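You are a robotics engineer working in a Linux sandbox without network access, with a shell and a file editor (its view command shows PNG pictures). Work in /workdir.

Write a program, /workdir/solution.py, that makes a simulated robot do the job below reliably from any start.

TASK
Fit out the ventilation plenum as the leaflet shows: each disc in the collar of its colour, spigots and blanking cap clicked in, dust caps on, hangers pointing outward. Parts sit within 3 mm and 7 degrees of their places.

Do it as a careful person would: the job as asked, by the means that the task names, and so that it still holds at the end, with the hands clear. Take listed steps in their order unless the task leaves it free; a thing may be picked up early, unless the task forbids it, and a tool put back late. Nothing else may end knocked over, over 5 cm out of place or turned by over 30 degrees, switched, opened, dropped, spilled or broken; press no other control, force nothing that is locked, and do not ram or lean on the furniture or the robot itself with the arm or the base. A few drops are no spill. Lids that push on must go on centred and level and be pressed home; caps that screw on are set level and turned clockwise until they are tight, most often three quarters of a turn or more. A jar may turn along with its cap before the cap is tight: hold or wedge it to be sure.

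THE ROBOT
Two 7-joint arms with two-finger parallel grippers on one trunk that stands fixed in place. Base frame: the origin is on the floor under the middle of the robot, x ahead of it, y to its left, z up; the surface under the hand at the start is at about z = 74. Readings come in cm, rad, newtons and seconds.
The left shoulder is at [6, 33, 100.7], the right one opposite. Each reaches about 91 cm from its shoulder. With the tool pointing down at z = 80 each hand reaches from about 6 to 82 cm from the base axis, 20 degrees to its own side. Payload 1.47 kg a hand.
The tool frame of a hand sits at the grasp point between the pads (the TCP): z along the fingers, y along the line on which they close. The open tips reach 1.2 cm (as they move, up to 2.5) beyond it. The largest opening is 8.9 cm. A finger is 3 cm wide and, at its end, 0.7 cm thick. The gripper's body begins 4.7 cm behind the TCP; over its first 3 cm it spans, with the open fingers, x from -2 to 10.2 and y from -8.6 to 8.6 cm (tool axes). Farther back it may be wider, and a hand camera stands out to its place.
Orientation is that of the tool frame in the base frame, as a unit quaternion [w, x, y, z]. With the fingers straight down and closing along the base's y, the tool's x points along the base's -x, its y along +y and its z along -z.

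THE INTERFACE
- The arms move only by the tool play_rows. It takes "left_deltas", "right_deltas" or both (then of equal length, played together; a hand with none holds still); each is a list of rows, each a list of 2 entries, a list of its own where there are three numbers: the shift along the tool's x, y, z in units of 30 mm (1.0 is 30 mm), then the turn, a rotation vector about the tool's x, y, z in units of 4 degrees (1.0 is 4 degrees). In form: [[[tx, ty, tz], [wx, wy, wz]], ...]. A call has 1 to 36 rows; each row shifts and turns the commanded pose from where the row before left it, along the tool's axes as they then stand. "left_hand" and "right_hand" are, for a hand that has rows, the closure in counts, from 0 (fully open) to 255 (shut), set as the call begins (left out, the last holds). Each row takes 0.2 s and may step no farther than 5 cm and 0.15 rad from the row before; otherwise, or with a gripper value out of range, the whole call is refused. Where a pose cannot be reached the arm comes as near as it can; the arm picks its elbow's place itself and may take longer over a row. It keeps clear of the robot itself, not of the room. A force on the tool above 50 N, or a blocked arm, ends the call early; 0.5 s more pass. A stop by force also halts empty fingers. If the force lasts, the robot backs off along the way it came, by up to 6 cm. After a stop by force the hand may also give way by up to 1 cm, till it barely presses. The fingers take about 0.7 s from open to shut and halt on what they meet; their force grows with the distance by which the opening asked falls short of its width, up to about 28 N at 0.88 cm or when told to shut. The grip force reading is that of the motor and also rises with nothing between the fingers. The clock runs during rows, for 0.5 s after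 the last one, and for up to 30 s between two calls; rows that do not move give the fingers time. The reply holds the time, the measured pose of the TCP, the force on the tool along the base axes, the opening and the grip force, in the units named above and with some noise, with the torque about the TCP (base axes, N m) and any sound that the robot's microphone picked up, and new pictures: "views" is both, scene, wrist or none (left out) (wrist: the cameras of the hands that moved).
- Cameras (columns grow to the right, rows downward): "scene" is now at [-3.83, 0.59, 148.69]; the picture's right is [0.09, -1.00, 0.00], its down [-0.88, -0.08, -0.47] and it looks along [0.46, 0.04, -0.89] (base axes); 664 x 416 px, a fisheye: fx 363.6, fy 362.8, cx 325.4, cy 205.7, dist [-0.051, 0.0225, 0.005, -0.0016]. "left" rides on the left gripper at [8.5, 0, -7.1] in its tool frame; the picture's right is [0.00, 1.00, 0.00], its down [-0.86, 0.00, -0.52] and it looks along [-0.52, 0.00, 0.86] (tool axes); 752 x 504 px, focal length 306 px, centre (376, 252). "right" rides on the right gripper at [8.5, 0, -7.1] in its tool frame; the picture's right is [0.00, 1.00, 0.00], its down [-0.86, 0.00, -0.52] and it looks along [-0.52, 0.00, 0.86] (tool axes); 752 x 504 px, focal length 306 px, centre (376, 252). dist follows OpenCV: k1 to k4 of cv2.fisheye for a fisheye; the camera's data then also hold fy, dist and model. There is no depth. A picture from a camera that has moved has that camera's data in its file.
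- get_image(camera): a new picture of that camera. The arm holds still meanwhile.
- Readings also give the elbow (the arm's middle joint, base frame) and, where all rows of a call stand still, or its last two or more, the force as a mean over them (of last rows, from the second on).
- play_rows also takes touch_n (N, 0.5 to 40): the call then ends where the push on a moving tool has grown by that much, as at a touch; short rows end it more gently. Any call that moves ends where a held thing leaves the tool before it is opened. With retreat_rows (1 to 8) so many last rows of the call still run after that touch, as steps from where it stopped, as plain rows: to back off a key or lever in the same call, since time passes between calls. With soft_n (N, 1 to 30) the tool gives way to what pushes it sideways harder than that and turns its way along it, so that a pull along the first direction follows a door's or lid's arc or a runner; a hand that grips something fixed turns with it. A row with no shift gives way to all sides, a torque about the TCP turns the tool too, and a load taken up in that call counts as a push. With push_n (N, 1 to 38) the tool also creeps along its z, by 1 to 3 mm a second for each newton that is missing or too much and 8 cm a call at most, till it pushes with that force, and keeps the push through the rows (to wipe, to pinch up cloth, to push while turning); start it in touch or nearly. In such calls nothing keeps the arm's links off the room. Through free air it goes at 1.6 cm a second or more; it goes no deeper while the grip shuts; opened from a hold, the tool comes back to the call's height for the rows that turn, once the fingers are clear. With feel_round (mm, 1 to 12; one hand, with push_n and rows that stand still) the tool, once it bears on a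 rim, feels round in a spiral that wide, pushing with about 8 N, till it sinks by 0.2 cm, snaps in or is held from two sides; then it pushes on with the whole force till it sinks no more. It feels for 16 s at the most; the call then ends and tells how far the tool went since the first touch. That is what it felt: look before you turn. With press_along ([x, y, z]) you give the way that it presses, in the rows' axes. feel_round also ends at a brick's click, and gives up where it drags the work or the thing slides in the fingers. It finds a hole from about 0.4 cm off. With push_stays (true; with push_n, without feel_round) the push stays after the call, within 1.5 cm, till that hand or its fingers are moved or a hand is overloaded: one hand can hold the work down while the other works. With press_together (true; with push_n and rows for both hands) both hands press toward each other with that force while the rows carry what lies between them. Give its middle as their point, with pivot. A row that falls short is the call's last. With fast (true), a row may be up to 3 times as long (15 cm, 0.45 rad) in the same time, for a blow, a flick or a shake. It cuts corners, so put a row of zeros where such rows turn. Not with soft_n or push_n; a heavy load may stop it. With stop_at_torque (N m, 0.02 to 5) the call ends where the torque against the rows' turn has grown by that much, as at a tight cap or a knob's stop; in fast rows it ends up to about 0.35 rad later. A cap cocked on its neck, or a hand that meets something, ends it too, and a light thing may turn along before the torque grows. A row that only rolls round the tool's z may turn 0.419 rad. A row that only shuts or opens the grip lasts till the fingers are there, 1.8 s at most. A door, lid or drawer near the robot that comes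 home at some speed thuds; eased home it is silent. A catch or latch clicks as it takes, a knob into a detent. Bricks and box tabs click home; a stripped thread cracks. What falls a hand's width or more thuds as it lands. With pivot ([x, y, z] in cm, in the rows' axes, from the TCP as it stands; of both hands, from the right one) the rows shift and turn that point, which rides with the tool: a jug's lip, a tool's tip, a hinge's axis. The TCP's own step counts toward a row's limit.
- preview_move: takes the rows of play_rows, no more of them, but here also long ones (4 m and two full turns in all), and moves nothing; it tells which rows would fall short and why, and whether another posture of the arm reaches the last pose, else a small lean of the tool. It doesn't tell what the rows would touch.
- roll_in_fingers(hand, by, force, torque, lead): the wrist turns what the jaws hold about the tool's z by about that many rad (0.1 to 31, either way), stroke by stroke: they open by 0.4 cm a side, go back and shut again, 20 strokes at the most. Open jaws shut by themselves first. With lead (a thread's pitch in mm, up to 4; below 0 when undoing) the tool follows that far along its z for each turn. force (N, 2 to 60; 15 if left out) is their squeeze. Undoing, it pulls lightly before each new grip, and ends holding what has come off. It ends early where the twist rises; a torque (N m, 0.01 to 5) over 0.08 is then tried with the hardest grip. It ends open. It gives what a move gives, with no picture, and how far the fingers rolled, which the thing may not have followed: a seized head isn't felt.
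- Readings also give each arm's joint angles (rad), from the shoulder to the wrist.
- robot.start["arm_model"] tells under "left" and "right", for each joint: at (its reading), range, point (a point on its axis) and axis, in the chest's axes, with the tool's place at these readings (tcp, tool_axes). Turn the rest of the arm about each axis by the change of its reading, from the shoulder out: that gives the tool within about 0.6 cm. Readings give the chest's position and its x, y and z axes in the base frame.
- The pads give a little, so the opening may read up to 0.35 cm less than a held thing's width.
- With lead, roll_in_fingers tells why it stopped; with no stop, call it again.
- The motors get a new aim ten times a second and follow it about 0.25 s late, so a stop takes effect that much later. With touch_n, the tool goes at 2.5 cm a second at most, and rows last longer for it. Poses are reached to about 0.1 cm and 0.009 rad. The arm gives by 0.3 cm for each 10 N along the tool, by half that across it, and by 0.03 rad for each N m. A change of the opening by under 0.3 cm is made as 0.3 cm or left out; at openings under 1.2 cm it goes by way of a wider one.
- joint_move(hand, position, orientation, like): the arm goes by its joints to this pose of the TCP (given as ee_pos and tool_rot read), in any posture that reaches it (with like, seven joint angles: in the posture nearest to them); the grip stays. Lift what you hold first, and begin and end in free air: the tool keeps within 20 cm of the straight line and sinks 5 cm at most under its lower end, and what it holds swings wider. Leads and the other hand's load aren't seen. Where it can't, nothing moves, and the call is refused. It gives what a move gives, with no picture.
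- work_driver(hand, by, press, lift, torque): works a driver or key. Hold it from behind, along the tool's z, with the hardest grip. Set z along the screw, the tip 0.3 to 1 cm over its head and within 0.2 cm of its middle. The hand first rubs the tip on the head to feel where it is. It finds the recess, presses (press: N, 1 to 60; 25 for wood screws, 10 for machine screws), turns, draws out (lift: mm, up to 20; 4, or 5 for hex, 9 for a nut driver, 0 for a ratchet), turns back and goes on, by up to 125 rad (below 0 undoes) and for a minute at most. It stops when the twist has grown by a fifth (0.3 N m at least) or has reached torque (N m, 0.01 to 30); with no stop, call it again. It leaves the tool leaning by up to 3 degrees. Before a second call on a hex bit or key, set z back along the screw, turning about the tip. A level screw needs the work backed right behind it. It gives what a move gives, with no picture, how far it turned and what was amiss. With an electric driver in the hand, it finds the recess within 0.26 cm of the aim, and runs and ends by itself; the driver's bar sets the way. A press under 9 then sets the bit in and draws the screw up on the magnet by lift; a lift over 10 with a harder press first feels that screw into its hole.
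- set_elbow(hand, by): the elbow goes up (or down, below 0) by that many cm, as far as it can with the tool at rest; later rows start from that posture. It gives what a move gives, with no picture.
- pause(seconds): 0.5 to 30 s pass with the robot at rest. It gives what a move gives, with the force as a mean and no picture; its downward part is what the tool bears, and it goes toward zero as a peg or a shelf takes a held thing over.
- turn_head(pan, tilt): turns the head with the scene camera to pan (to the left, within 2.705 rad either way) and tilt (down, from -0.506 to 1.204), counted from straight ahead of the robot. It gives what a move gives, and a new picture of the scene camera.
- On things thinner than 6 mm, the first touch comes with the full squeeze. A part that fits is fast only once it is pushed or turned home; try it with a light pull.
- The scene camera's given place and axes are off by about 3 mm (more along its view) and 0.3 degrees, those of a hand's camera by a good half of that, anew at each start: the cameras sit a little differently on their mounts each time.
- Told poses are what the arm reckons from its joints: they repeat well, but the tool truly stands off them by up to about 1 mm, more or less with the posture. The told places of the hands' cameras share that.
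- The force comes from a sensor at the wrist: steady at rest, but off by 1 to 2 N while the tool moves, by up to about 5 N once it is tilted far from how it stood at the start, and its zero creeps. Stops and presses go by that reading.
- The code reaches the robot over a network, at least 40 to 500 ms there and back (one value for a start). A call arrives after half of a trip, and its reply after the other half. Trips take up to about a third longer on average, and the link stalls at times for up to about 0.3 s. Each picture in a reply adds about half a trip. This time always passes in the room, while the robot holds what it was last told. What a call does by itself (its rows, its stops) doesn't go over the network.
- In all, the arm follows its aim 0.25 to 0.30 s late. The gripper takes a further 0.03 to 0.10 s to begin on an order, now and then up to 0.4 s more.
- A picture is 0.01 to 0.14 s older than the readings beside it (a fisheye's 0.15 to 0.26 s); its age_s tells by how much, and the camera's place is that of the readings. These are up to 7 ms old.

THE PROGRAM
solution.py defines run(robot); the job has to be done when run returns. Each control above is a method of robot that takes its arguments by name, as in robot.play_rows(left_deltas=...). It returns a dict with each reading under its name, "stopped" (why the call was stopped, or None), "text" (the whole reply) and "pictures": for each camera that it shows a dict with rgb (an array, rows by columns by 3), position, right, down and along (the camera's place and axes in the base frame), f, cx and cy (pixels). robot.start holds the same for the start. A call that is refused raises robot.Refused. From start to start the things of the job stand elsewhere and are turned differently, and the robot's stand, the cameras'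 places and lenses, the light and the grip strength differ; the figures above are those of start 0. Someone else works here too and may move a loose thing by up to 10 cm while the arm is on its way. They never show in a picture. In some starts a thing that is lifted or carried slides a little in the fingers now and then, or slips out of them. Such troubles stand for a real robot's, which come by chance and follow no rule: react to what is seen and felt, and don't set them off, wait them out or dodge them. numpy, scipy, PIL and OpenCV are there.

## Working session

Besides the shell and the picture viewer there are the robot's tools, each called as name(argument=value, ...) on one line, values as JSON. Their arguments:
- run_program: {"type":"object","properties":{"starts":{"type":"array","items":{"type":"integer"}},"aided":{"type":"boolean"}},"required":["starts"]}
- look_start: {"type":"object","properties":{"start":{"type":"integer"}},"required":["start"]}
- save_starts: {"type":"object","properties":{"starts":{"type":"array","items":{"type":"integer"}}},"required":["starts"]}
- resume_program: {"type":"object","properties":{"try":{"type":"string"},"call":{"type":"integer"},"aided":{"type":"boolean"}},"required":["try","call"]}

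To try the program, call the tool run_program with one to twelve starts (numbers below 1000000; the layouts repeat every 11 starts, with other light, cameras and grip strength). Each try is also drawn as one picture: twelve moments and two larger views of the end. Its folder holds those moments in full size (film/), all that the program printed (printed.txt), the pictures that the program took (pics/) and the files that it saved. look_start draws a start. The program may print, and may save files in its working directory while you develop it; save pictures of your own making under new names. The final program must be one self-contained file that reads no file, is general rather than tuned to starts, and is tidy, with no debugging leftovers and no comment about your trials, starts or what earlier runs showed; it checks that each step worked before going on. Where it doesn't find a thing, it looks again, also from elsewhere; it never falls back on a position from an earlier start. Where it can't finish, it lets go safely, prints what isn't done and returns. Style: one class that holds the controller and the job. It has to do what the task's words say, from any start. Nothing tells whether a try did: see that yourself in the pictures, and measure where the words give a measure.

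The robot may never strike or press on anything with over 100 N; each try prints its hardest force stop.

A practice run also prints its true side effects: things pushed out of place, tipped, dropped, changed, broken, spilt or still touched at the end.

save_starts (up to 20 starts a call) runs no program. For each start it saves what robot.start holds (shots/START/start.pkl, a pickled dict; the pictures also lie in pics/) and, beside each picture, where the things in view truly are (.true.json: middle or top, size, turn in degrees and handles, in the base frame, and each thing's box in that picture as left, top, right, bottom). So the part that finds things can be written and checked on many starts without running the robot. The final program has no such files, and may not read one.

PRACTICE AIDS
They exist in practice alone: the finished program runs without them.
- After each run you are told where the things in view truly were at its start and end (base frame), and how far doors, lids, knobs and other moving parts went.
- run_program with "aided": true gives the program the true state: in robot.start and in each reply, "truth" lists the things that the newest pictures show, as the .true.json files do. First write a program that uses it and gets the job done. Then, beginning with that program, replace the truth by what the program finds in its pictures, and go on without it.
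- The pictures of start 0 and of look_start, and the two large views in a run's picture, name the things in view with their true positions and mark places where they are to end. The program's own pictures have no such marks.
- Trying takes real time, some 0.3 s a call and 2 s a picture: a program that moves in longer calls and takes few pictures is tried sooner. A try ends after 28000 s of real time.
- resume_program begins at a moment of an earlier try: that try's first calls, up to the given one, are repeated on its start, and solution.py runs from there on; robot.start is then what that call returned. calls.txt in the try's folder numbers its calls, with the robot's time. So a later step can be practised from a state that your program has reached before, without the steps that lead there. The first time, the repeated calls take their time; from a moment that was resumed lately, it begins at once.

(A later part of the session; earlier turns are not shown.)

```bash
cd /workdir; sed -n 1405,1530p runs/018_start4/log.txt | cut -c1-260
```

```text
 563 1462.1    . play left=[6] push_n=22 > l [43.77  0.2  90.56] F[-7.7, 8.9, 22.0] w0.81 
 563 1462.1   = press_home: True cpu 0.0
 563 1462.1   let_go((43.68,0.53,86.14 y-90 t0.0))
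 564 1464.0    . play left=[1] left_hand=194 > l [43.78  0.21 90.56] F[-0.2, 0.1, -0.2] w2.08 
 565 1465.7    . play left=[3] > l [43.74  0.21 99.51] F[-0.3, 0.3, -0.5] w2.08 q[ 0.2  0.2  0.7  1.7 -0.3  1.4 -0.7] e[ 16.  28. 128.] 
 565 1465.7   = let_go: red dust cap (43.68,0.53,86.14 y-90 t0.0) cpu 0.0
 566 1465.7   . get_ camera=left > l [43.74  0.21 99.51] F[-0.3, 0.3, -0.5] w2.08 
 566 1465.7   sits(red dust cap (43.68,0.53,86.14 y-90 t0.0), [1])
 566 1465.7    fit (43.68,0.53,86.14 y-90 t0.0) -> (43.77,0.52,86.01 y-90 t0.2) sup 0.73
 566 1465.7   = sits: True cpu 0.0
 566 1465.7    col 0.98
 566 1465.7  plan([2])
 566 1465.7   detour(rec, [2])
 566 1465.7   = detour: plan(inf) cpu 2.6
 566 1465.7   righting(rec)
 566 1465.7   = righting: plan(24.0 left red dust cap (53.59,35.41,77.33 y179 t180.0) -> (35.13,-10.77,76.83 y131 t70.0) VIA w5.8 lean 40) cpu 1.9
 566 1465.7   detour(rec, [2])
 566 1465.7   = detour: plan(inf) cpu 3.1
 566 1465.7   righting(rec)
 566 1465.7   = righting: plan(24.2 right red dust cap (46.04,-27.90,77.33 y137 t175.7) -> (34.80,-10.83,76.83 y-161 t70.0) VIA w5.8 lean 42) cpu 3.1
 566 1465.7  = plan: plan(24.0 left red dust cap (53.59,35.41,77.33 y179 t180.0) -> (35.13,-10.77,76.83 y131 t70.0) VIA w5.8 lean 40) cpu 10.8
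 566 1465.7  pick(plan(24.0 left red dust cap (53.59,35.41,77.33 y179 t180.0) -> (35.13,-10.77,76.83 y131 t70.0) VIA w5.8 lean 40))
 567 1480.6   . play left=[12] left_hand=48 > l [56.29 37.89 86.13] F[0.4, 0.1, -0.8] w7.2 q[-0.3  0.7  0.1  1.3  0.3  1.7  0.5] e[ 29.  40. 119.] 
 567 1480.6   locate(red dust cap (53.59,35.41,77.33 y179 t180.0))
 568 1480.6    . get_ camera=left > l [56.29 37.89 86.13] F[0.4, 0.1, -0.8] w7.2 
 568 1480.6    fit (53.59,35.41,77.33 y179 t180.0) -> (53.39,35.22,77.15 y179 t179.9) sup 0.75
 568 1480.6   
 569 1483.1   . play left=[4] > l [54.12 35.92 82.09] F[0.2, 0.4, -0.7] w7.23 q[-0.3  0.7  0.1  1.5  0.3  1.5  0.5] e[ 28.  39. 120.] 
 570 1486.5   . play left=[12] touch_n=6 > l [54.17 35.96 77.06] F[0.2, 0.3, -0.4] w7.2 
 571 1488.4   . play left=[1] left_hand=254 > l [54.17 35.97 77.1 ] F[0.2, 0.1, -0.5] w5.72 
 571 1488.4  = pick: (35.13,-10.77,76.83 y131 t70.0) cpu 0.2
 571 1488.4  set_down((35.13,-10.77,76.83 y131 t70.0))
 572 1494.4   . play left=[25] > l [ 35.04 -11.06  81.64] F[-0.2, 0.3, 0.7] w5.72 q[ 1.2  1.2  0.2  1.  -0.9  2.   2.5] e[ 14.   5. 108.] 
 573 1498.0   . play left=[11] touch_n=4 > l [ 34.94 -11.03  77.14] F[-0.1, 0.2, 1.5] w5.72 stopped in row 11 (left hand): the force on the tool changed by as much as was asked; the commanded pose now lies on the row's line, as far along as t
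 573 1498.0   let_go((35.13,-10.77,76.83 y131 t70.0), 4)
 574 1499.4    . play left=[1] left_hand=48 > l [ 34.94 -11.03  77.13] F[0.0, 0.3, 0.9] w7.2 
 575 1501.2    . play left=[5] > l [ 33.06 -14.34  83.15] F[0.3, -0.1, 1.9] w7.2 q[ 1.3  1.3  0.1  0.6 -0.9  2.2  2.4] e[ 12.   4. 103.] left hand out of reach, approached as far as the arm can: row 4 (row 4: the arm would meet the other arm; short by 2.8 cm a
 575 1501.2   = let_go: red dust cap (35.13,-10.77,76.83 y131 t70.0) cpu 0.0
 575 1501.2  look_around(dust cap)
 576 1502.5   . play left=[4] > l [ 33.05 -14.33  83.12] F[-0.1, 0.1, 0.8] w7.2 q[ 1.3  1.3  0.1  0.6 -0.9  2.2  2.4] e[ 12.   4. 103.] left hand out of reach, approached as far as the arm can: row 1 (row 1: the arm would meet the other arm; short by 2.3 cm an
 577 1504.2   . play left=[18] left_hand=0 > l [ 33.05 -14.34  83.12] F[0.2, 0.2, 1.0] w8.89 q[ 1.3  1.3  0.1  0.6 -0.9  2.2  2.4] e[ 12.   4. 103.] left hand out of reach, approached as far as the arm can: row 1 (row 1: the arm would meet the other arm; short
 578 1504.2   . get_ camera=left > l [ 33.05 -14.34  83.12] F[0.2, 0.2, 1.0] w8.89 
 579 1506.0   . play left=[3] > l [ 33.05 -14.34  83.12] F[0.0, 0.1, 1.0] w8.89 q[ 1.3  1.3  0.1  0.6 -0.9  2.2  2.4] e[ 12.   4. 103.] left hand out of reach, approached as far as the arm can: row 1 (row 1: the arm would meet the other arm; short by 3.3 cm an
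 580 1507.2   . play left=[12] left_hand=0 > l [ 33.05 -14.34  83.12] F[0.1, 0.1, 1.0] w8.89 q[ 1.3  1.3  0.1  0.6 -0.9  2.2  2.4] e[ 12.   4. 103.] left hand out of reach, approached as far as the arm can: row 1 (row 1: the arm would meet the other arm; short
 581 1507.2   . get_ camera=left > l [ 33.05 -14.34  83.12] F[0.1, 0.1, 1.0] w8.89 
 582 1509.1   . play left=[3] > l [ 33.05 -14.34  83.12] F[0.2, -0.1, 1.0] w8.89 q[ 1.3  1.3  0.1  0.6 -0.9  2.2  2.4] e[ 12.   4. 103.] left hand out of reach, approached as far as the arm can: row 1 (row 1: the arm would meet the other arm; short by 2.9 cm a
 583 1510.3   . play left=[8] left_hand=0 > l [ 33.05 -14.34  83.12] F[0.0, 0.2, 0.9] w8.89 q[ 1.3  1.3  0.1  0.6 -0.9  2.2  2.4] e[ 12.   4. 103.] left hand out of reach, approached as far as the arm can: row 1 (row 1: the arm would meet the other arm; short 
 584 1510.3   . get_ camera=left > l [ 33.05 -14.34  83.12] F[0.0, 0.2, 0.9] w8.89 
 584 1510.3   take_stock([3], arr(600, 370), arr(600, 370), dust cap)
 584 1510.3   = take_stock: None cpu 5.6
 584 1510.3   parts 2 red dust cap (46.04,-27.90,77.33 y137 t175.7); red dust cap (34.60,-14.24,73.98 y19 t0.0)
 584 1510.3  = look_around: None cpu 5.8
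 584 1510.3  plan([2])
 584 1510.3  = plan: plan(1.0 left red dust cap (34.60,-14.24,73.98 y19 t0.0) -> (51.95,17.49,86.14 y-90 t0.0) seat w0.8 lean 0) cpu 0.1
 584 1510.3  pick(plan(1.0 left red dust cap (34.60,-14.24,73.98 y19 t0.0) -> (51.95,17.49,86.14 y-90 t0.0) seat w0.8 lean 0))
 585 1517.8   . play left=[2] > l [ 33.05 -14.34  83.12] F[0.2, 0.0, 0.8] w8.89 q[ 1.3  1.3  0.1  0.6 -0.9  2.2  2.4] e[ 12.   4. 103.] left hand out of reach, approached as far as the arm can: row 1 (row 1: the arm would meet the other arm; short by 2.1 cm an
 586 1519.6   . play left=[9] left_hand=194 > l [ 33.05 -14.34  83.12] F[-0.1, 0.0, 1.0] w2.16 q[ 1.3  1.3  0.1  0.6 -0.9  2.2  2.4] e[ 12.   4. 103.] left hand out of reach, approached as far as the arm can: row 1 (row 1: the arm would meet the other arm; sho
 586 1519.6   locate(red dust cap (34.60,-14.24,73.98 y19 t0.0))
 587 1519.6    . get_ camera=left > l [ 33.05 -14.34  83.12] F[-0.1, 0.0, 1.0] w2.16 
 587 1519.6    fit (34.50,-14.24,73.98 y24 t0.0) -> (34.62,-14.20,73.83 y21 t1.1) sup 0.49
 587 1519.6    fit (34.59,-14.29,74.04 y17 t0.0) -> (34.62,-14.27,74.04 y17 t0.0) sup 0.48
 587 1519.6   TRUE err [0.02 0.03 0.09] yaw -1.5 tilt 0.0/0
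 588 1521.7   . play left=[11] > l [ 33.05 -14.34  83.12] F[0.1, -0.1, 1.0] w2.16 q[ 1.3  1.3  0.1  0.6 -0.9  2.2  2.4] e[ 12.   4. 103.] left hand out of reach, approached as far as the arm can: row 1 (row 1: the arm would meet the other arm; short by 1.4 cm 
 588 1521.7  !! pick: RuntimeError('the arm falls short')
 588 1521.7  look_around(dust cap)
 589 1523.0   . play left=[4] > l [ 33.05 -14.34  83.12] F[0.1, 0.1, 0.9] w2.16 q[ 1.3  1.3  0.1  0.6 -0.9  2.2  2.4] e[ 12.   4. 103.] left hand out of reach, approached as far as the arm can: row 1 (row 1: the arm would meet the other arm; short by 2.4 cm an
 590 1524.7   . play left=[23] left_hand=0 > l [ 33.05 -14.34  83.12] F[0.1, 0.0, 1.0] w8.89 q[ 1.3  1.3  0.1  0.6 -0.9  2.2  2.4] e[ 12.   4. 103.] left hand out of reach, approached as far as the arm can: row 1 (row 1: the arm would meet the other arm; short
 591 1524.7   . get_ camera=left > l [ 33.05 -14.34  83.12] F[0.1, 0.0, 1.0] w8.89 
 592 1526.6   . play left=[4] > l [ 33.05 -14.34  83.12] F[0.1, 0.2, 1.1] w8.89 q[ 1.3  1.3  0.1  0.6 -0.9  2.2  2.4] e[ 12.   4. 103.] left hand out of reach, approached as far as the arm can: row 1 (row 1: the arm would meet the other arm; short by 2.2 cm an
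 593 1527.8   . play left=[18] left_hand=0 > l [ 33.05 -14.34  83.12] F[0.1, 0.0, 0.8] w8.89 q[ 1.3  1.3  0.1  0.6 -0.9  2.2  2.4] e[ 12.   4. 103.] left hand out of reach, approached as far as the arm can: row 1 (row 1: the arm would meet the other arm; short
 594 1527.8   . get_ camera=left > l [ 33.05 -14.34  83.12] F[0.1, 0.0, 0.8] w8.89 
 595 1529.7   . play left=[4] > l [ 33.05 -14.34  83.12] F[0.1, 0.1, 0.9] w8.89 q[ 1.3  1.3  0.1  0.6 -0.9  2.2  2.4] e[ 12.   4. 103.] left hand out of reach, approached as far as the arm can: row 1 (row 1: the arm would meet the other arm; short by 2.1 cm an
 596 1531.0   . play left=[13] left_hand=0 > l [ 33.05 -14.34  83.12] F[0.1, 0.0, 1.1] w8.89 q[ 1.3  1.3  0.1  0.6 -0.9  2.2  2.4] e[ 12.   4. 103.] left hand out of reach, approached as far as the arm can: row 1 (row 1: the arm would meet the other arm; short
 597 1531.0   . get_ camera=left > l [ 33.05 -14.34  83.12] F[0.1, 0.0, 1.1] w8.89 
 597 1531.0   take_stock([3], arr(600, 370), arr(600, 370), dust cap)
 597 1531.0   = take_stock: None cpu 5.5
 597 1531.0   parts 2 red dust cap (46.04,-27.90,77.33 y137 t175.7); red dust cap (34.60,-14.24,73.98 y19 t0.0)
 597 1531.0  = look_around: None cpu 5.7
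 597 1531.0  plan([2])
 597 1531.0  = plan: plan(1.4 left red dust cap (34.60,-14.24,73.98 y19 t0.0) -> (51.95,17.49,86.14 y90 t0.0) seat w0.8 lean 0) cpu 0.1
 597 1531.0  pick(plan(1.4 left red dust cap (34.60,-14.24,73.98 y19 t0.0) -> (51.95,17.49,86.14 y90 t0.0) seat w0.8 lean 0))
 598 1538.4   . play left=[2] > l [ 33.05 -14.34  83.12] F[0.1, 0.2, 0.9] w8.89 q[ 1.3  1.3  0.1  0.6 -0.9  2.2  2.4] e[ 12.   4. 103.] left hand out of reach, approached as far as the arm can: row 1 (row 1: the arm would meet the other arm; short by 2.7 cm an
 599 1540.2   . play left=[20] left_hand=194 > l [ 33.05 -14.34  83.12] F[0.1, 0.1, 1.1] w2.16 q[ 1.3  1.3  0.1  0.6 -0.9  2.2  2.4] e[ 12.   4. 103.] left hand out of reach, approached as far as the arm can: row 1 (row 1: the arm would meet the other arm; sho
 599 1540.2   locate(red dust cap (34.60,-14.24,73.98 y19 t0.0))
 600 1540.2    . get_ camera=left > l [ 33.05 -14.34  83.12] F[0.1, 0.1, 1.1] w2.16 
 600 1540.2    fit (34.40,-14.14,73.98 y24 t0.0) -> (34.63,-14.19,73.82 y21 t1.2) sup 0.50
 600 1540.2    fit (34.59,-14.29,74.04 y17 t0.0) -> (34.61,-14.27,74.04 y18 t0.0) sup 0.50
 600 1540.2   TRUE err [0.01 0.03 0.09] yaw -1.4 tilt 0.0/0
 601 1542.1   . play left=[22] > l [ 33.05 -14.34  83.12] F[0.0, 0.1, 0.8] w2.16 q[ 1.3  1.3  0.1  0.6 -0.9  2.2  2.4] e[ 12.   4. 103.] left hand out of reach, approached as far as the arm can: row 1 (row 1: the arm would meet the other arm; short by 1.7 cm a
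 601 1542.1  !! pick: RuntimeError('the arm falls short')
 601 1542.1  look_around(dust cap)
 602 1543.3   . play left=[4] > l [ 33.05 -14.34  83.12] F[0.2, 0.1, 0.9] w2.16 q[ 1.3  1.3  0.1  0.6 -0.9  2.2  2.4] e[ 12.   4. 103.] left hand out of reach, approached as far as the arm can: row 1 (row 1: the arm would meet the other arm; short by 2.3 cm an
 603 1545.1   . play left=[21] left_hand=0 > l [ 33.05 -14.34  83.12] F[0.0, 0.2, 0.8] w8.89 q[ 1.3  1.3  0.1  0.6 -0.9  2.2  2.4] e[ 12.   4. 103.] left hand out of reach, approached as far as the arm can: row 1 (row 1: the arm would meet the other arm; short
 604 1545.1   . get_ camera=left > l [ 33.05 -14.34  83.12] F[0.0, 0.2, 0.8] w8.89 
 605 1547.1   . play left=[4] > l [ 33.05 -14.34  83.12] F[0.0, 0.2, 1.0] w8.89 q[ 1.3  1.3  0.1  0.6 -0.9  2.2  2.4] e[ 12.   4. 103.] left hand out of reach, approached as far as the arm can: row 1 (row 1: the arm would meet the other arm; short by 2.2 cm an
 606 1548.2   . play left=[15] left_hand=0 > l [ 33.05 -14.34  83.12] F[0.2, 0.2, 1.0] w8.89 q[ 1.3  1.3  0.1  0.6 -0.9  2.2  2.4] e[ 12.   4. 103.] left hand out of reach, approached as far as the arm can: row 1 (row 1: the arm would meet the other arm; short
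 607 1548.2   . get_ camera=left > l [ 33.05 -14.34  83.12] F[0.2, 0.2, 1.0] w8.89 
 608 1550.2   . play left=[4] > l [ 33.05 -14.34  83.12] F[0.1, 0.2, 0.9] w8.89 q[ 1.3  1.3  0.1  0.6 -0.9  2.2  2.4] e[ 12.   4. 103.] left hand out of reach, approached as far as the arm can: row 1 (row 1: the arm would meet the other arm; short by 2.1 cm an
 609 1551.3   . play left=[11] left_hand=0 > l [ 33.05 -14.34  83.12] F[0.2, 0.4, 0.9] w8.89 q[ 1.3  1.3  0.1  0.6 -0.9  2.2  2.4] e[ 12.   4. 103.] left hand out of reach, approached as far as the arm can: row 1 (row 1: the arm would meet the other arm; short
 610 1551.3   . get_ camera=left > l [ 33.05 -14.34  83.12] F[0.2, 0.4, 0.9] w8.89 
 610 1551.3   take_stock([3], arr(600, 370), arr(600, 370), dust cap)
 610 1551.3   = take_stock: None cpu 5.9
 610 1551.3   parts 2 red dust cap (46.04,-27.90,77.33 y137 t175.7); red dust cap (34.60,-14.24,73.98 y19 t0.0)
 610 1551.3  = look_around: None cpu 6.1
 610 1551.3  plan([2])
 610 1551.3  = plan: plan(4.0 left red dust cap (34.60,-14.24,73.98 y19 t0.0) -> (51.95,17.49,86.14 y-90 t0.0) seat w0.8 lean 0) cpu 0.1
 610 1551.3  pick(plan(4.0 left red dust cap (34.60,-14.24,73.98 y19 t0.0) -> (51.95,17.49,86.14 y-90 t0.0) seat w0.8 lean 0))
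 611 1559.1   . play left=[2] > l [ 33.05 -14.34  83.12] F[0.1, 0.3, 0.9] w8.89 q[ 1.3  1.3  0.1  0.6 -0.9  2.2  2.4] e[ 12.   4. 103.] left hand out of reach, approached as far as the arm can: row 1 (row 1: the arm would meet the other arm; short by 2.1 cm an
 612 1560.9   . play left=[9] left_hand=194 > l [ 33.05 -14.34  83.12] F[0.0, 0.3, 0.9] w2.08 q[ 1.3  1.3  0.1  0.6 -0.9  2.2  2.4] e[ 12.   4. 103.] left hand out of reach, approached as far as the arm can: row 1 (row 1: the arm would meet the other arm; shor
 612 1560.9   locate(red dust cap (34.60,-14.24,73.98 y19 t0.0))
 613 1560.9    . get_ camera=left > l [ 33.05 -14.34  83.12] F[0.0, 0.3, 0.9] w2.08 
 613 1560.9    fit (34.40,-14.14,73.98 y24 t0.0) -> (34.63,-14.21,73.84 y22 t2.1) sup 0.49
 613 1560.9    fit (34.48,-14.28,74.04 y18 t0.0) -> (34.61,-14.27,74.04 y18 t0.0) sup 0.53
 613 1560.9   TRUE err [0.01 0.03 0.09] yaw -1.1 tilt 0.0/0
 614 1562.8   . play left=[11] > l [ 33.05 -14.34  83.12] F[-0.1, 0.1, 0.9] w2.08 q[ 1.3  1.3  0.1  0.6 -0.9  2.2  2.4] e[ 12.   4. 103.] left hand out of reach, approached as far as the arm can: row 1 (row 1: the arm would meet the other arm; short by 1.4 cm 
 614 1562.8  !! pick: RuntimeError('the arm falls short')
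 614 1562.8  look_around(dust cap)
 615 1564.0   . play left=[4] > l [ 33.05 -14.34  83.12] F[-0.1, 0.3, 0.9] w2.08 q[ 1.3  1.3  0.1  0.6 -0.9  2.2  2.4] e[ 12.   4. 103.] left hand out of reach, approached as far as the arm can: row 1 (row 1: the arm would meet the other arm; short by 2.2 cm a
 616 1565.8   . play left=[18] left_hand=0 > l [ 33.05 -14.34  83.12] F[0.0, 0.3, 1.0] w8.89 q[ 1.3  1.3  0.1  0.6 -0.9  2.2  2.4] e[ 12.   4. 103.] left hand out of reach, approached as far as the arm can: row 1 (row 1: the arm would meet the other arm; short
 617 1565.8   . get_ camera=left > l [ 33.05 -14.34  83.12] F[0.0, 0.3, 1.0] w8.89 
 618 1567.6   . play left=[4] > l [ 33.05 -14.34  83.12] F[0.1, 0.4, 1.0] w8.89 q[ 1.3  1.3  0.1  0.6 -0.9  2.2  2.4] e[ 12.   4. 103.] left hand out of reach, approached as far as the arm can: row 1 (row 1: the arm would meet the other arm; short by 2.1 cm an
 619 1568.8   . play left=[13] left_hand=0 > l [ 33.05 -14.34  83.12] F[-0.3, 0.4, 0.8] w8.89 q[ 1.3  1.3  0.1  0.6 -0.9  2.2  2.4] e[ 12.   4. 103.] left hand out of reach, approached as far as the arm can: row 1 (row 1: the arm would meet the other arm; shor
 620 1568.8   . get_ camera=left > l [ 33.05 -14.34  83.12] F[-0.3, 0.4, 0.8] w8.89 
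 621 1570.6   . play left=[4] > l [ 33.05 -14.34  83.12] F[0.1, 0.2, 1.0] w8.89 q[ 1.3  1.3  0.1  0.6 -0.9  2.2  2.4] e[ 12.   4. 103.] left hand out of reach, approached as far as the arm can: row 1 (row 1: the arm would meet the other arm; short by 2.1 cm an
 622 1571.8   . play left=[9] left_hand=0 > l [ 33.05 -14.34  83.12] F[-0.1, 0.2, 0.8] w8.89 q[ 1.3  1.3  0.1  0.6 -0.9  2.2  2.4] e[ 12.   4. 103.] left hand out of reach, approached as far as the arm can: row 1 (row 1: the arm would meet the other arm; short
 623 1571.8   . get_ camera=left > l [ 33.05 -14.34  83.12] F[-0.1, 0.2, 0.8] w8.89 
```

```bash
cd /workdir; sed -n 1675,1760p runs/018_start4/log.txt | cut -c1-280
```

```text
 679 1698.9  look_around(dust cap)
 680 1700.2   . play left=[4] > l [ 33.05 -14.34  83.12] F[-0.3, -0.2, 0.7] w7.2 q[ 1.3  1.3  0.1  0.6 -0.9  2.2  2.4] e[ 12.   4. 103.] left hand out of reach, approached as far as the arm can: row 1 (row 1: the arm would meet the other arm; short by 2.3 cm and 0.0 rad)
 681 1701.9   . play left=[21] left_hand=0 > l [ 33.05 -14.34  83.12] F[-0.4, -0.2, 0.8] w8.89 q[ 1.3  1.3  0.1  0.6 -0.9  2.2  2.4] e[ 12.   4. 103.] left hand out of reach, approached as far as the arm can: row 1 (row 1: the arm would meet the other arm; short by 2.3 cm and 0.0
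 682 1701.9   . get_ camera=left > l [ 33.05 -14.34  83.12] F[-0.4, -0.2, 0.8] w8.89 
 683 1703.7   . play left=[4] > l [ 33.05 -14.34  83.12] F[-0.3, -0.1, 1.0] w8.89 q[ 1.3  1.3  0.1  0.6 -0.9  2.2  2.4] e[ 12.   4. 103.] left hand out of reach, approached as far as the arm can: row 1 (row 1: the arm would meet the other arm; short by 2.2 cm and 0.0 rad)
 684 1704.9   . play left=[15] left_hand=0 > l [ 33.05 -14.34  83.12] F[-0.3, -0.1, 0.8] w8.89 q[ 1.3  1.3  0.1  0.6 -0.9  2.2  2.4] e[ 12.   4. 103.] left hand out of reach, approached as far as the arm can: row 1 (row 1: the arm would meet the other arm; short by 2.2 cm and 0.0
 685 1704.9   . get_ camera=left > l [ 33.05 -14.34  83.12] F[-0.3, -0.1, 0.8] w8.89 
 686 1706.8   . play left=[4] > l [ 33.05 -14.34  83.12] F[-0.2, -0.1, 0.7] w8.89 q[ 1.3  1.3  0.1  0.6 -0.9  2.2  2.4] e[ 12.   4. 103.] left hand out of reach, approached as far as the arm can: row 1 (row 1: the arm would meet the other arm; short by 2.1 cm and 0.0 rad)
 687 1708.0   . play left=[11] left_hand=0 > l [ 33.05 -14.34  83.12] F[-0.2, -0.2, 0.8] w8.89 q[ 1.3  1.3  0.1  0.6 -0.9  2.2  2.4] e[ 12.   4. 103.] left hand out of reach, approached as far as the arm can: row 1 (row 1: the arm would meet the other arm; short by 2.1 cm and 0.0
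 688 1708.0   . get_ camera=left > l [ 33.05 -14.34  83.12] F[-0.2, -0.2, 0.8] w8.89 
 688 1708.0   take_stock([3], arr(600, 370), arr(600, 370), dust cap)
 688 1708.0   = take_stock: None cpu 6.9
 688 1708.0   parts 2 red dust cap (46.04,-27.90,77.33 y137 t175.7); red dust cap (34.60,-14.24,73.98 y19 t0.0)
 688 1708.0  = look_around: None cpu 7.2
 688 1708.0  plan([2])
 688 1708.0   detour(rec, [2])
 688 1708.0   = detour: plan(inf) cpu 3.6
 688 1708.0   righting(rec)
 688 1708.0   = righting: plan(24.1 right red dust cap (46.04,-27.90,77.33 y137 t175.7) -> (39.80,-20.83,76.83 y-161 t70.0) VIA w5.8 lean 42) cpu 3.2
 688 1708.0   detour(rec, [2])
 688 1708.0   = detour: plan(4.3 right red dust cap (34.60,-14.24,73.98 y19 t0.0) -> (45.00,-16.00,74.04 y-120 t0.0) VIA w5.8 lean 20) cpu 1.1
 688 1708.0  = plan: plan(4.3 right red dust cap (34.60,-14.24,73.98 y19 t0.0) -> (45.00,-16.00,74.04 y-120 t0.0) VIA w5.8 lean 20) cpu 8.0
 688 1708.0  pick(plan(4.3 right red dust cap (34.60,-14.24,73.98 y19 t0.0) -> (45.00,-16.00,74.04 y-120 t0.0) VIA w5.8 lean 20))
 688 1708.0   park()
 689 1724.9    . play left=[13] > l [ 33.05 -14.34  83.12] F[-0.4, -0.1, 0.9] w8.89 q[ 1.3  1.3  0.1  0.6 -0.9  2.2  2.4] e[ 12.   4. 103.] left hand out of reach, approached as far as the arm can: row 1 (row 1: the arm would meet the other arm; short by 1.2 cm and 0.0 rad)
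 690 1728.7   . play right=[11] right_hand=48 > r [ 34.46 -12.31  86.66] F[-0.3, 1.2, 0.6] w7.2 q[ 0.6 -0.1  0.2  2.4 -0.3  1.  -0.7] e[  8. -30. 130.] 
 690 1728.7   locate(red dust cap (34.60,-14.24,73.98 y19 t0.0))
 691 1728.7    . get_ camera=right > r [ 34.46 -12.31  86.66] F[-0.3, 1.2, 0.6] w7.2 
 691 1728.7    fit (34.60,-14.24,73.98 y19 t0.0) -> (34.61,-14.47,73.79 y20 t0.6) sup 0.59
 691 1728.7    fit (34.60,-14.18,74.04 y20 t0.0) -> (34.61,-14.21,74.03 y20 t0.0) sup 0.55
 691 1728.7   TRUE err [0.01 0.09 0.08] yaw 1.0 tilt 0.0/0
 692 1731.6   . play right=[5] > r [ 34.7  -14.16  81.38] F[0.0, 3.8, 2.8] w7.2 q[ 0.6 -0.1  0.   2.7  0.   0.6 -1.1] e[  7. -32. 130.] 
 693 1733.2   . play right=[12] touch_n=6 > r [ 34.69 -14.13  81.06] F[-0.5, 4.4, 1.3] w7.2 stopped in row 3 (right hand): the force on the tool changed by as much as was asked (hand on the other arm); the commanded pose now lies on the row's
 693 1733.2  !! pick: RuntimeError("something is in the fingers' way")
 693 1733.2  look_around(dust cap)
 694 1735.2   . play right=[4] > r [ 34.48 -14.31  97.45] F[-0.4, 0.6, 0.8] w7.2 q[ 0.5 -0.4  0.   2.4  0.   1.1 -1.1] e[ -1. -37. 129.] 
 695 1738.1   . play right=[9] right_hand=0 > r [ 38.2  -14.31  99.54] F[-0.6, 0.9, 0.4] w8.89 q[ 0.2 -0.6  0.4  2.5  0.1  0.9  0.5] e[ -6. -33. 128.] 
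 696 1738.1   . get_ camera=right > r [ 38.2  -14.31  99.54] F[-0.6, 0.9, 0.4] w8.89 
 697 1740.9   . play right=[6] right_hand=0 > r [ 36.   -10.97  99.53] F[-0.5, 0.7, 0.0] w8.89 q[ 0.6 -0.5 -0.   2.5  0.2  0.9 -0.7] e[ -2. -38. 129.] 
 698 1740.9   . get_ camera=right > r [ 36.   -10.97  99.53] F[-0.5, 0.7, 0.0] w8.89 
 699 1743.8   . play right=[6] right_hand=0 > r [ 31.85 -11.88  99.52] F[-0.4, 0.9, 0.0] w8.89 q[ 0.8 -0.4 -0.3  2.4  0.1  1.3 -1.9] e[  2. -40. 129.] 
 700 1743.8   . get_ camera=right > r [ 31.85 -11.88  99.52] F[-0.4, 0.9, 0.0] w8.89 
 700 1743.8   take_stock([3], arr(600, 370), arr(600, 370), dust cap)
 700 1743.8   = take_stock: None cpu 7.1
 700 1743.8   parts 2 red dust cap (46.04,-27.90,77.33 y137 t175.7); red dust cap (34.55,-14.23,74.02 y19 t0.0)
 700 1743.8  = look_around: None cpu 7.4
 700 1743.8  plan([2])
 700 1743.8   detour(rec, [2])
 700 1743.8   = detour: plan(inf) cpu 3.5
 700 1743.8   righting(rec)
 700 1743.8   = righting: plan(24.1 right red dust cap (46.04,-27.90,77.33 y137 t175.7) -> (39.80,-20.83,76.83 y-161 t70.0) VIA w5.8 lean 42) cpu 3.1
 700 1743.8   detour(rec, [2])
 700 1743.8   = detour: plan(4.9 right red dust cap (34.55,-14.23,74.02 y19 t0.0) -> (45.00,-16.00,74.04 y-30 t0.0) VIA w5.8 lean 20) cpu 1.1
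 700 1743.8  = plan: plan(4.9 right red dust cap (34.55,-14.23,74.02 y19 t0.0) -> (45.00,-16.00,74.04 y-30 t0.0) VIA w5.8 lean 20) cpu 7.9
 700 1743.8  pick(plan(4.9 right red dust cap (34.55,-14.23,74.02 y19 t0.0) -> (45.00,-16.00,74.04 y-30 t0.0) VIA w5.8 lean 20))
 701 1761.6   . play right=[5] right_hand=48 > r [ 36.04 -15.68  87.77] F[-2.1, 1.5, 25.4] w7.49 q[ 0.8 -0.2 -0.4  2.5  0.3  0.9 -2. ] e[  6. -36. 130.] 
 701 1761.6   locate(red dust cap (34.55,-14.23,74.02 y19 t0.0))
 702 1761.6    . get_ camera=right > r [ 36.04 -15.68  87.77] F[-2.1, 1.5, 25.4] w7.49 
 702 1761.6    fit (34.55,-14.23,74.02 y19 t0.0) -> (34.62,-14.31,73.84 y18 t1.8) sup 0.75
 702 1761.6    fit (34.62,-14.26,74.04 y18 t0.0) -> (34.61,-14.25,74.03 y19 t0.0) sup 0.73
 702 1761.6   TRUE err [0.01 0.05 0.08] yaw 0.2 tilt 0.0/0
 703 1764.3   . play right=[4] > r [ 35.19 -14.59  82.89] F[1.2, 2.1, 0.7] w8.61 q[ 0.8 -0.1 -0.4  2.6  0.5  0.8 -2.2] e[  9. -33. 130.] stopped in row 4 (right hand): the force on the tool passed its limit at 50 N (the readings are from after the stop) (hand on the other arm); t
 703 1764.3  !! pick: RuntimeError('stopped in row 4 (right hand): the force on the tool passed its limit at 50 N (the readings are from after the stop) (hand on the other arm); the commanded pose is now the measured one')
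 703 1764.3  look_around(dust cap)
 704 1766.3   . play right=[4] > r [ 34.85 -14.58  97.67] F[-0.2, 1.0, 0.2] w7.51 q[ 0.7 -0.4 -0.4  2.4  0.3  1.2 -1.9] e[  2. -39. 130.] 
 705 1770.7   . play right=[17] right_hand=0 > r [ 35.6  -17.61  99.53] F[-0.2, 1.1, 0.3] w8.89 q[ 0.2 -0.5  0.4  2.4 -0.1  1.3  1.8] e[ -3. -33. 129.] 
 706 1770.7   . get_ camera=right > r [ 35.6  -17.61  99.53] F[-0.2, 1.1, 0.3] w8.89 
 707 1773.6   . play right=[6] right_hand=0 > r [ 38.13 -14.29  99.56] F[-0.3, 0.6, -0.2] w8.89 q[ 0.5 -0.5  0.1  2.5 -0.1  0.9  0.7] e[ -3. -37. 129.] 
 708 1773.6   . get_ camera=right > r [ 38.13 -14.29  99.56] F[-0.3, 0.6, -0.2] w8.89 
 709 1776.5   . play right=[6] right_hand=0 > r [ 35.86 -10.94  99.48] F[-0.1, 0.9, 0.2] w8.89 q[ 0.8 -0.5 -0.2  2.5  0.   0.9 -0.6] e[ -0. -42. 129.] 
 710 1776.5   . get_ camera=right > r [ 35.86 -10.94  99.48] F[-0.1, 0.9, 0.2] w8.89 
 710 1776.5   take_stock([3], arr(600, 370), arr(600, 370), dust cap)
 710 1776.5   = take_stock: None cpu 5.3
 710 1776.5   parts 2 red dust cap (46.04,-27.90,77.33 y137 t175.7); red dust cap (34.69,-14.24,74.04 y18 t0.0)
 710 1776.5  = look_around: None cpu 5.6
 710 1776.5  plan([2])
 710 1776.5   detour(rec, [2])
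 710 1776.5   = detour: plan(inf) cpu 3.6
 710 1776.5   righting(rec)
 710 1776.5   = righting: plan(24.1 right red dust cap (46.04,-27.90,77.33 y137 t175.7) -> (39.80,-20.83,76.83 y-161 t70.0) VIA w5.8 lean 42) cpu 3.4
 710 1776.5   detour(rec, [2])
 710 1776.5   = detour: plan(4.7 left red dust cap (34.69,-14.24,74.04 y18 t0.0) -> (33.00,-6.00,74.04 y-0 t0.0) VIA w5.8 lean 20) cpu 1.1
 710 1776.5  = plan: plan(4.7 left red dust cap (34.69,-14.24,74.04 y18 t0.0) -> (33.00,-6.00,74.04 y-0 t0.0) VIA w5.8 lean 20) cpu 8.1
 710 1776.5  pick(plan(4.7 left red dust cap (34.69,-14.24,74.04 y18 t0.0) -> (33.00,-6.00,74.04 y-0 t0.0) VIA w5.8 lean 20))
 710 1776.5   park()
 711 1793.7    . play right=[6] > r [ 31.   -37.91 110.98] F[-0.2, 1.2, 0.3] w8.89 q[ 0.3 -0.8 -0.3  2.2 -0.2  1.7  0.1] e[-10. -39. 125.] 
```

```bash
cd /workdir; for d in runs/015* runs/016* runs/017* runs/018_start3 runs/018_start6; do echo == $d; grep -n 'out of reach' $d/log.txt | sed 's/left hand out of reach, approached as far as the arm can//; s/right hand out of reach, approached as far as the arm can//; s/F\[[^]]*\]//' | cut -c1-250 | head -20; done; head -n 1430 runs/018_start4/log.txt | grep -n 'out of reach'| sed 's/left hand out of reach, approached as far as the arm can//; s/right hand out of reach, approached as far as the arm can//; s/F\[[^]]*\]//' | cut -c1-250
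```

```text
== runs/015_start0
== runs/015_start1
== runs/015_start2
== runs/015_start7
== runs/015_start8
== runs/016_start4
139:  96  218.4 . play left=[9] > l [ 59.04  41.06 100.28]  w8.76 q[ 0.1  1.  -0.9  0.6 -2.5 -1.7  2.9] e[ 32.  35. 114.] : row 9 (row 9: joint 6 at its end (1 is at the shoulder); short by 0.2 cm and 0.052 rad)
140:  97  219.9  . play left=[7] left_hand=0 > l [ 58.88  40.74 100.13]  w8.79 q[-0.1  1.  -0.5  0.5 -2.8 -1.7  3. ] e[ 33.  37. 113.] : row 2 (row 2: joint 5, 6, 7 at its end (1 is at the shoulder); short by 0.6 cm and 0.192 rad
144: 101  225.2  . play left=[6] left_hand=0 > l [60.97 42.98 99.43]  w8.76 q[ 0.4  1.3 -1.9  1.2 -1.7 -1.7  3.1] e[ 33.  25. 110.] : row 4 (row 4: joint 6, 7 at its end (1 is at the shoulder); short by 0.9 cm and 0.279 rad)
== runs/016_start5
64:  46  100.6  . play right=[7] right_hand=0 > r [44.94 -8.47 99.57]  w8.8 q[ 1.4  1.2 -1.9  1.6 -2.  -1.7  3.1] e[ 14.  -7. 113.] : row 5 (row 5: joint 6, 7 at its end (1 is at the shoulder); short by 0.4 cm and 0.175 rad)
73:  52  112.0   . play right=[20] > r [ 31.77 -35.58 110.25]  w8.8 q[ 2.5  0.2 -2.7  1.9 -3.1 -1.5 -3.1] e[  6. -30. 130.] : row 17 (row 17: joint 5, 7 at its end (1 is at the shoulder); short by 0.5 cm and 0.052 rad
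133:  89  189.5 . play right=[13] > r [ 43.02 -35.78  94.54]  w1.24 q[ 0.7 -1.2 -1.4  3.1 -3.1  0.7  1.8] e[-12. -54. 111.] : row 10 (row 10: joint 5 at its end (1 is at the shoulder); short by 0.1 cm and 0.052 rad)
134:  90  190.6 . play right=[3] > r [ 43.06 -35.85  94.52]  w1.24 q[ 0.7 -1.2 -1.4  3.1 -3.1  0.7  1.9] e[-12. -53. 112.] : row 1 (row 1: joint 5 at its end (1 is at the shoulder); short by 1.2 cm and 0.07 rad)
310: 208  407.2 . play left=[15] > l [ 46.98  45.18 100.99]  w5.48 q[-0.7  0.3  0.4  2.9 -0.  -1.6 -0.1] e[ 17.  40. 128.] : row 12 (row 12: joint 6 at its end (1 is at the shoulder); short by 0.8 cm and 0.14 rad)
320: 217  423.9  . play left=[6] left_hand=0 > l [48.11 47.93 99.46]  w8.8 q[ 0.6  1.3 -2.   1.8 -1.9 -1.7  3.1] e[ 31.  21. 110.] : row 3 (row 3: joint 6, 7 at its end (1 is at the shoulder); short by 0.9 cm and 0.279 rad)
381: 256  502.5  . play right=[6] right_hand=0 > r [ 51.29 -20.18  99.51]  w8.8 q[-0.6  1.3  2.   1.7  1.9 -1.7 -3.1] e[ 31. -45. 110.] : row 4 (row 4: joint 6, 7 at its end (1 is at the shoulder); short by 0.1 cm and 0.07 rad)
450: 288  566.4 . play left=[15] > l [ 46.03  37.99 100.92]  w0.8 q[ 0.2  0.2 -0.4  3.   0.  -1.7  0.1] e[ 17.  32. 128.] : row 12 (row 12: joint 6 at its end (1 is at the shoulder); short by 0.7 cm and 0.122 rad)
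451: 289  567.5 . play left=[4] > l [ 46.19  38.03 100.97]  w0.8 q[ 0.4  0.2 -0.5  3.   0.  -1.7  0.1] e[ 17.  31. 128.] : row 1 (row 1: joint 6 at its end (1 is at the shoulder); short by 0.5 cm and 0.052 rad)
== runs/016_start6
134:  92  179.8 . play left=[24] > l [ 59.69 -13.54  90.03]  w1.24 q[ 0.7  1.2  0.3  0.4 -0.2  1.6  0.2] e[ 28.  14. 108.] : row 20 (row 20: the arm is stretched; short by 6.3 cm and 0.07 rad)
211: 142  265.2  . play left=[7] left_hand=0 > l [57.1  26.54 99.91]  w8.88 q[ 0.2  0.9 -0.2  0.7 -3.  -1.6  2.9] e[ 32.  30. 115.] : row 2 (row 2: joint 6 at its end (1 is at the shoulder); short by 0.3 cm and 0.105 rad)
215: 146  270.0  . play left=[6] left_hand=0 > l [59.36 28.63 99.5 ]  w8.88 q[ 0.8  1.3 -2.   1.3 -1.7 -1.6  3.1] e[ 29.  16. 110.] : row 4 (row 4: joint 6, 7 at its end (1 is at the shoulder); short by 0.6 cm and 0.244 rad)
304: 201  371.4 . play left=[3] > l [41.05 35.04 92.15]  w5.48 q[ 0.5 -1.5 -1.9  3.1 -3.1  0.6  1.3] e[-17.  52. 101.] : row 1 (row 1: joint 4, 5 at its end (1 is at the shoulder); short by 1.6 cm and 0.017 rad)
307: 203  374.2 . play left=[3] > l [41.04 34.94 93.6 ]  w8.8 q[ 0.5 -1.5 -1.8  3.2 -2.9  0.6  1.3] e[-17.  52. 102.] : row 1 (row 1: the arm would meet the robot's body; short by 0.7 cm and 0.0 rad) | heard: thud
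328: 217  399.2 . play left=[22] > l [ 57.48 -16.27  89.97]  w5.59 q[ 0.7  1.2  0.1  0.4 -0.1  1.6  0.1] e[ 27.  13. 106.] : row 20 (row 20: the arm is stretched; short by 5.6 cm and 0.087 rad)
398: 259  480.2 . play left=[23] > l [ 56.19 -17.1   90.09]  w0.81 q[ 0.6  1.2  0.8  0.4 -0.8  1.6  0.4] e[ 27.  12. 107.] : row 20 (row 20: the arm is stretched; short by 5.9 cm and 0.122 rad)
451: 294  542.9 . play left=[13] > l [46.05 42.96 94.7 ]  w0.81 q[-0.3  0.4  0.   3.   0.  -1.6 -0. ] e[ 21.  37. 126.] : row 11 (row 11: joint 6 at its end (1 is at the shoulder); short by 0.3 cm and 0.14 rad)
461: 303  557.4  . play left=[6] left_hand=0 > l [47.1  45.94 99.48]  w8.8 q[ 0.7  1.3 -2.   1.8 -1.9 -1.7  3.1] e[ 30.  19. 110.] : row 3 (row 3: joint 6, 7 at its end (1 is at the shoulder); short by 0.8 cm and 0.297 rad)
== runs/017_start7
== runs/018_start3
64:  42   77.3    . play right=[5] > r [ 53.53 -30.28  87.46]  w5.44 q[ 0.2  1.4  0.   0.4 -0.5  2.5  2.4] e[ 35. -26. 101.] : row 5 (row 5: the arm is stretched; short by 2.6 cm and 0.0 rad)
1159: 483 1046.0   . play left=[24] > l [66.13 32.58 87.89]  w5.6 q[ 0.1  1.2  0.2  0.4 -0.5  2.   1.8] e[ 35.  29. 106.] : row 12 (row 12: the arm is stretched; short by 3.4 cm and 0.157 rad)
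== runs/018_start6
273: 127  288.2   . play left=[19] left_hand=0 > l [ 41.94 -16.95  98.29]  w8.88 q[ 0.9  0.8  0.6  1.1 -1.2  1.9  1.5] e[ 18.  12. 118.] : row 7 (row 7: the arm would meet the other arm; short by 0.2 cm and 0.227 rad)
275: 129  289.4   . play left=[9] left_hand=0 > l [ 41.95 -16.96  98.32]  w8.88 q[ 0.9  0.8  0.6  1.1 -1.2  1.9  1.5] e[ 18.  12. 118.] : row 1 (row 1: the arm would meet the other arm; short by 0.2 cm and 0.087 rad)
277: 131  290.5   . play left=[5] left_hand=0 > l [ 41.95 -16.96  98.32]  w8.88 q[ 0.9  0.8  0.6  1.1 -1.2  1.9  1.5] e[ 18.  12. 118.] : row 1 (row 1: the arm would meet the other arm; short by 1.0 cm and 0.087 rad)
286: 133  305.2   . play left=[11] left_hand=182 > l [ 41.95 -16.82  98.28]  w2.59 q[ 0.9  0.8  0.6  1.1 -1.2  1.9  1.5] e[ 18.  12. 118.] : row 1 (row 1: the arm would meet the other arm; short by 2.0 cm and 0.035 rad)
294: 135  307.0   . play left=[9] left_hand=0 > l [ 41.95 -16.82  98.28]  w8.88 q[ 0.9  0.8  0.6  1.1 -1.2  1.9  1.5] e[ 18.  12. 118.] : row 1 (row 1: the arm would meet the other arm; short by 2.0 cm and 0.087 rad)
296: 137  308.1   . play left=[9] left_hand=0 > l [ 41.95 -16.82  98.28]  w8.88 q[ 0.9  0.8  0.6  1.1 -1.2  1.9  1.5] e[ 18.  12. 118.] : row 1 (row 1: the arm would meet the other arm; short by 2.1 cm and 0.035 rad)
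298: 139  309.4   . play left=[10] left_hand=0 > l [ 41.95 -16.82  98.28]  w8.88 q[ 0.9  0.8  0.6  1.1 -1.2  1.9  1.5] e[ 18.  12. 118.] : row 1 (row 1: the arm would meet the other arm; short by 1.7 cm and 0.035 rad)
501: 216  476.8    . play left=[5] > l [ 35.06 -14.39  79.96]  w6.4 q[ 1.1  1.1  0.5  1.3 -1.3  1.9  2.5] e[ 17.   7. 110.] : row 3 (row 3: the arm would meet the other arm; short by 0.8 cm and 0.0 rad)
504: 217  477.7   . play left=[4] > l [ 35.09 -14.39  80.  ]  w6.4 q[ 1.1  1.1  0.5  1.3 -1.3  1.9  2.5] e[ 17.   7. 110.] : row 1 (row 1: the arm would meet the other arm; short by 2.8 cm and 0.0 rad)
505: 218  479.1   . play left=[19] left_hand=0 > l [ 35.09 -14.39  79.99]  w8.88 q[ 1.1  1.1  0.5  1.3 -1.3  1.9  2.5] e[ 17.   7. 110.] : row 1 (row 1: the arm would meet the other arm; short by 2.8 cm and 0.0 rad)
507: 220  480.3   . play left=[4] > l [ 35.09 -14.39  80.  ]  w8.88 q[ 1.1  1.1  0.5  1.3 -1.3  1.9  2.5] e[ 17.   7. 110.] : row 1 (row 1: the arm would meet the other arm; short by 2.4 cm and 0.0 rad)
508: 221  481.2   . play left=[14] left_hand=0 > l [ 35.09 -14.39  79.99]  w8.88 q[ 1.1  1.1  0.5  1.3 -1.3  1.9  2.5] e[ 17.   7. 110.] : row 1 (row 1: the arm would meet the other arm; short by 2.4 cm and 0.0 rad)
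510: 223  482.4   . play left=[4] > l [ 35.09 -14.39  80.  ]  w8.88 q[ 1.1  1.1  0.5  1.3 -1.3  1.9  2.5] e[ 17.   7. 110.] : row 1 (row 1: the arm would meet the other arm; short by 2.2 cm and 0.0 rad)
511: 224  483.3   . play left=[10] left_hand=0 > l [ 35.09 -14.39  80.  ]  w8.88 q[ 1.1  1.1  0.5  1.3 -1.3  1.9  2.5] e[ 17.   7. 110.] : row 1 (row 1: the arm would meet the other arm; short by 2.2 cm and 0.0 rad)
520: 226  489.1   . play left=[3] > l [ 35.09 -14.39  79.99]  w8.88 q[ 1.1  1.1  0.5  1.3 -1.3  1.9  2.5] e[ 17.   7. 110.] : row 1 (row 1: the arm would meet the other arm; short by 2.0 cm and 0.0 rad)
521: 227  490.6   . play left=[18] left_hand=182 > l [ 35.09 -14.4   79.99]  w2.59 q[ 1.1  1.1  0.5  1.3 -1.3  1.9  2.5] e[ 17.   7. 110.] : row 1 (row 1: the arm would meet the other arm; short by 2.0 cm and 0.0 rad)
527: 229  491.8   . play left=[18] > l [ 35.09 -14.4   79.99]  w2.59 q[ 1.1  1.1  0.5  1.3 -1.3  1.9  2.5] e[ 17.   7. 110.] : row 1 (row 1: the arm would meet the other arm; short by 3.0 cm and 0.0 rad)
530: 230  492.8   . play left=[4] > l [ 35.09 -14.4   79.99]  w2.59 q[ 1.1  1.1  0.5  1.3 -1.3  1.9  2.5] e[ 17.   7. 110.] : row 1 (row 1: the arm would meet the other arm; short by 2.7 cm and 0.0 rad)
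531: 231  494.2   . play left=[17] left_hand=0 > l [ 35.09 -14.4   79.99]  w8.88 q[ 1.1  1.1  0.5  1.3 -1.3  1.9  2.5] e[ 17.   7. 110.] : row 1 (row 1: the arm would meet the other arm; short by 2.7 cm and 0.0 rad)
533: 233  495.4   . play left=[4] > l [ 35.09 -14.4   79.99]  w8.88 q[ 1.1  1.1  0.5  1.3 -1.3  1.9  2.5] e[ 17.   7. 110.] : row 1 (row 1: the arm would meet the other arm; short by 2.3 cm and 0.0 rad)
263: 120  316.8   . play left=[22] > l [ 36.44 -20.4   87.34]  w1.25 q[ 1.1  0.9  0.4  1.4 -1.3  1.7  2.3] e[ 15.   9. 116.] : row 18 (row 18: the arm would meet the other arm; short by 0.7 cm and 0.035 rad)
880: 360  927.8   . play left=[3] > l [ 34.58 -13.37  94.32]  w7.44 q[ 0.9  0.8  0.4  1.  -0.6  1.9 -0.5] e[ 19.  12. 118.] : row 2 (row 2: the arm would meet the other arm; short by 2.6 cm and 0.0 rad)
881: 361  928.9   . play left=[7] left_hand=0 > l [ 34.58 -13.36  94.28]  w8.84 q[ 0.9  0.8  0.4  1.  -0.6  1.9 -0.5] e[ 19.  12. 118.] : row 1 (row 1: the arm would meet the other arm; short by 2.4 cm and 0.0 rad)
883: 363  930.9   . play left=[2] > l [ 34.58 -13.36  94.28]  w8.84 q[ 0.9  0.8  0.4  1.  -0.6  1.9 -0.5] e[ 19.  12. 118.] : row 1 (row 1: the arm would meet the other arm; short by 1.3 cm and 0.0 rad)
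884: 364  932.2   . play left=[10] left_hand=0 > l [ 34.58 -13.36  94.28]  w8.84 q[ 0.9  0.8  0.4  1.  -0.6  1.9 -0.5] e[ 19.  12. 118.] : row 1 (row 1: the arm would meet the other arm; short by 1.3 cm and 0.0 rad)
886: 366  934.1   . play left=[2] > l [ 34.58 -13.36  94.28]  w8.84 q[ 0.9  0.8  0.4  1.  -0.6  1.9 -0.5] e[ 19.  12. 118.] : row 1 (row 1: the arm would meet the other arm; short by 0.6 cm and 0.0 rad)
887: 367  935.4   . play left=[14] left_hand=0 > l [ 34.58 -13.36  94.28]  w8.84 q[ 0.9  0.8  0.4  1.  -0.6  1.9 -0.5] e[ 19.  12. 118.] : row 1 (row 1: the arm would meet the other arm; short by 0.6 cm and 0.0 rad)
990: 408 1045.6   . play left=[17] left_hand=0 > l [ 37.67 -13.49  98.32]  w8.89 q[-1.5 -1.2  2.1  0.7 -0.1  2.   1.6] e[  8.   4. 109.] : row 5 (row 5: the arm would meet the other arm; short by 0.2 cm and 0.192 rad)
992: 410 1047.6   . play left=[9] left_hand=0 > l [ 37.96 -13.38  98.28]  w8.89 q[-1.5 -1.1  2.2  0.9 -0.1  1.9  1.5] e[  8.   5. 111.] : row 2 (row 2: the arm would meet the other arm; short by 0.5 cm and 0.157 rad)
994: 412 1049.5   . play left=[5] left_hand=0 > l [ 37.95 -13.38  98.32]  w8.89 q[-1.5 -1.1  2.2  0.9 -0.1  1.9  1.5] e[  8.   5. 111.] : row 1 (row 1: the arm would meet the other arm; short by 1.0 cm and 0.105 rad)
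1004: 414 1057.9    . play left=[10] > l [ 37.78 -11.97  98.6 ]  w8.89 q[-1.4 -1.   2.1  1.  -0.1  1.8  1.5] e[  6.   6. 113.] : row 1 (row 1: the arm would meet the other arm; short by 0.3 cm and 0.0 rad)
```

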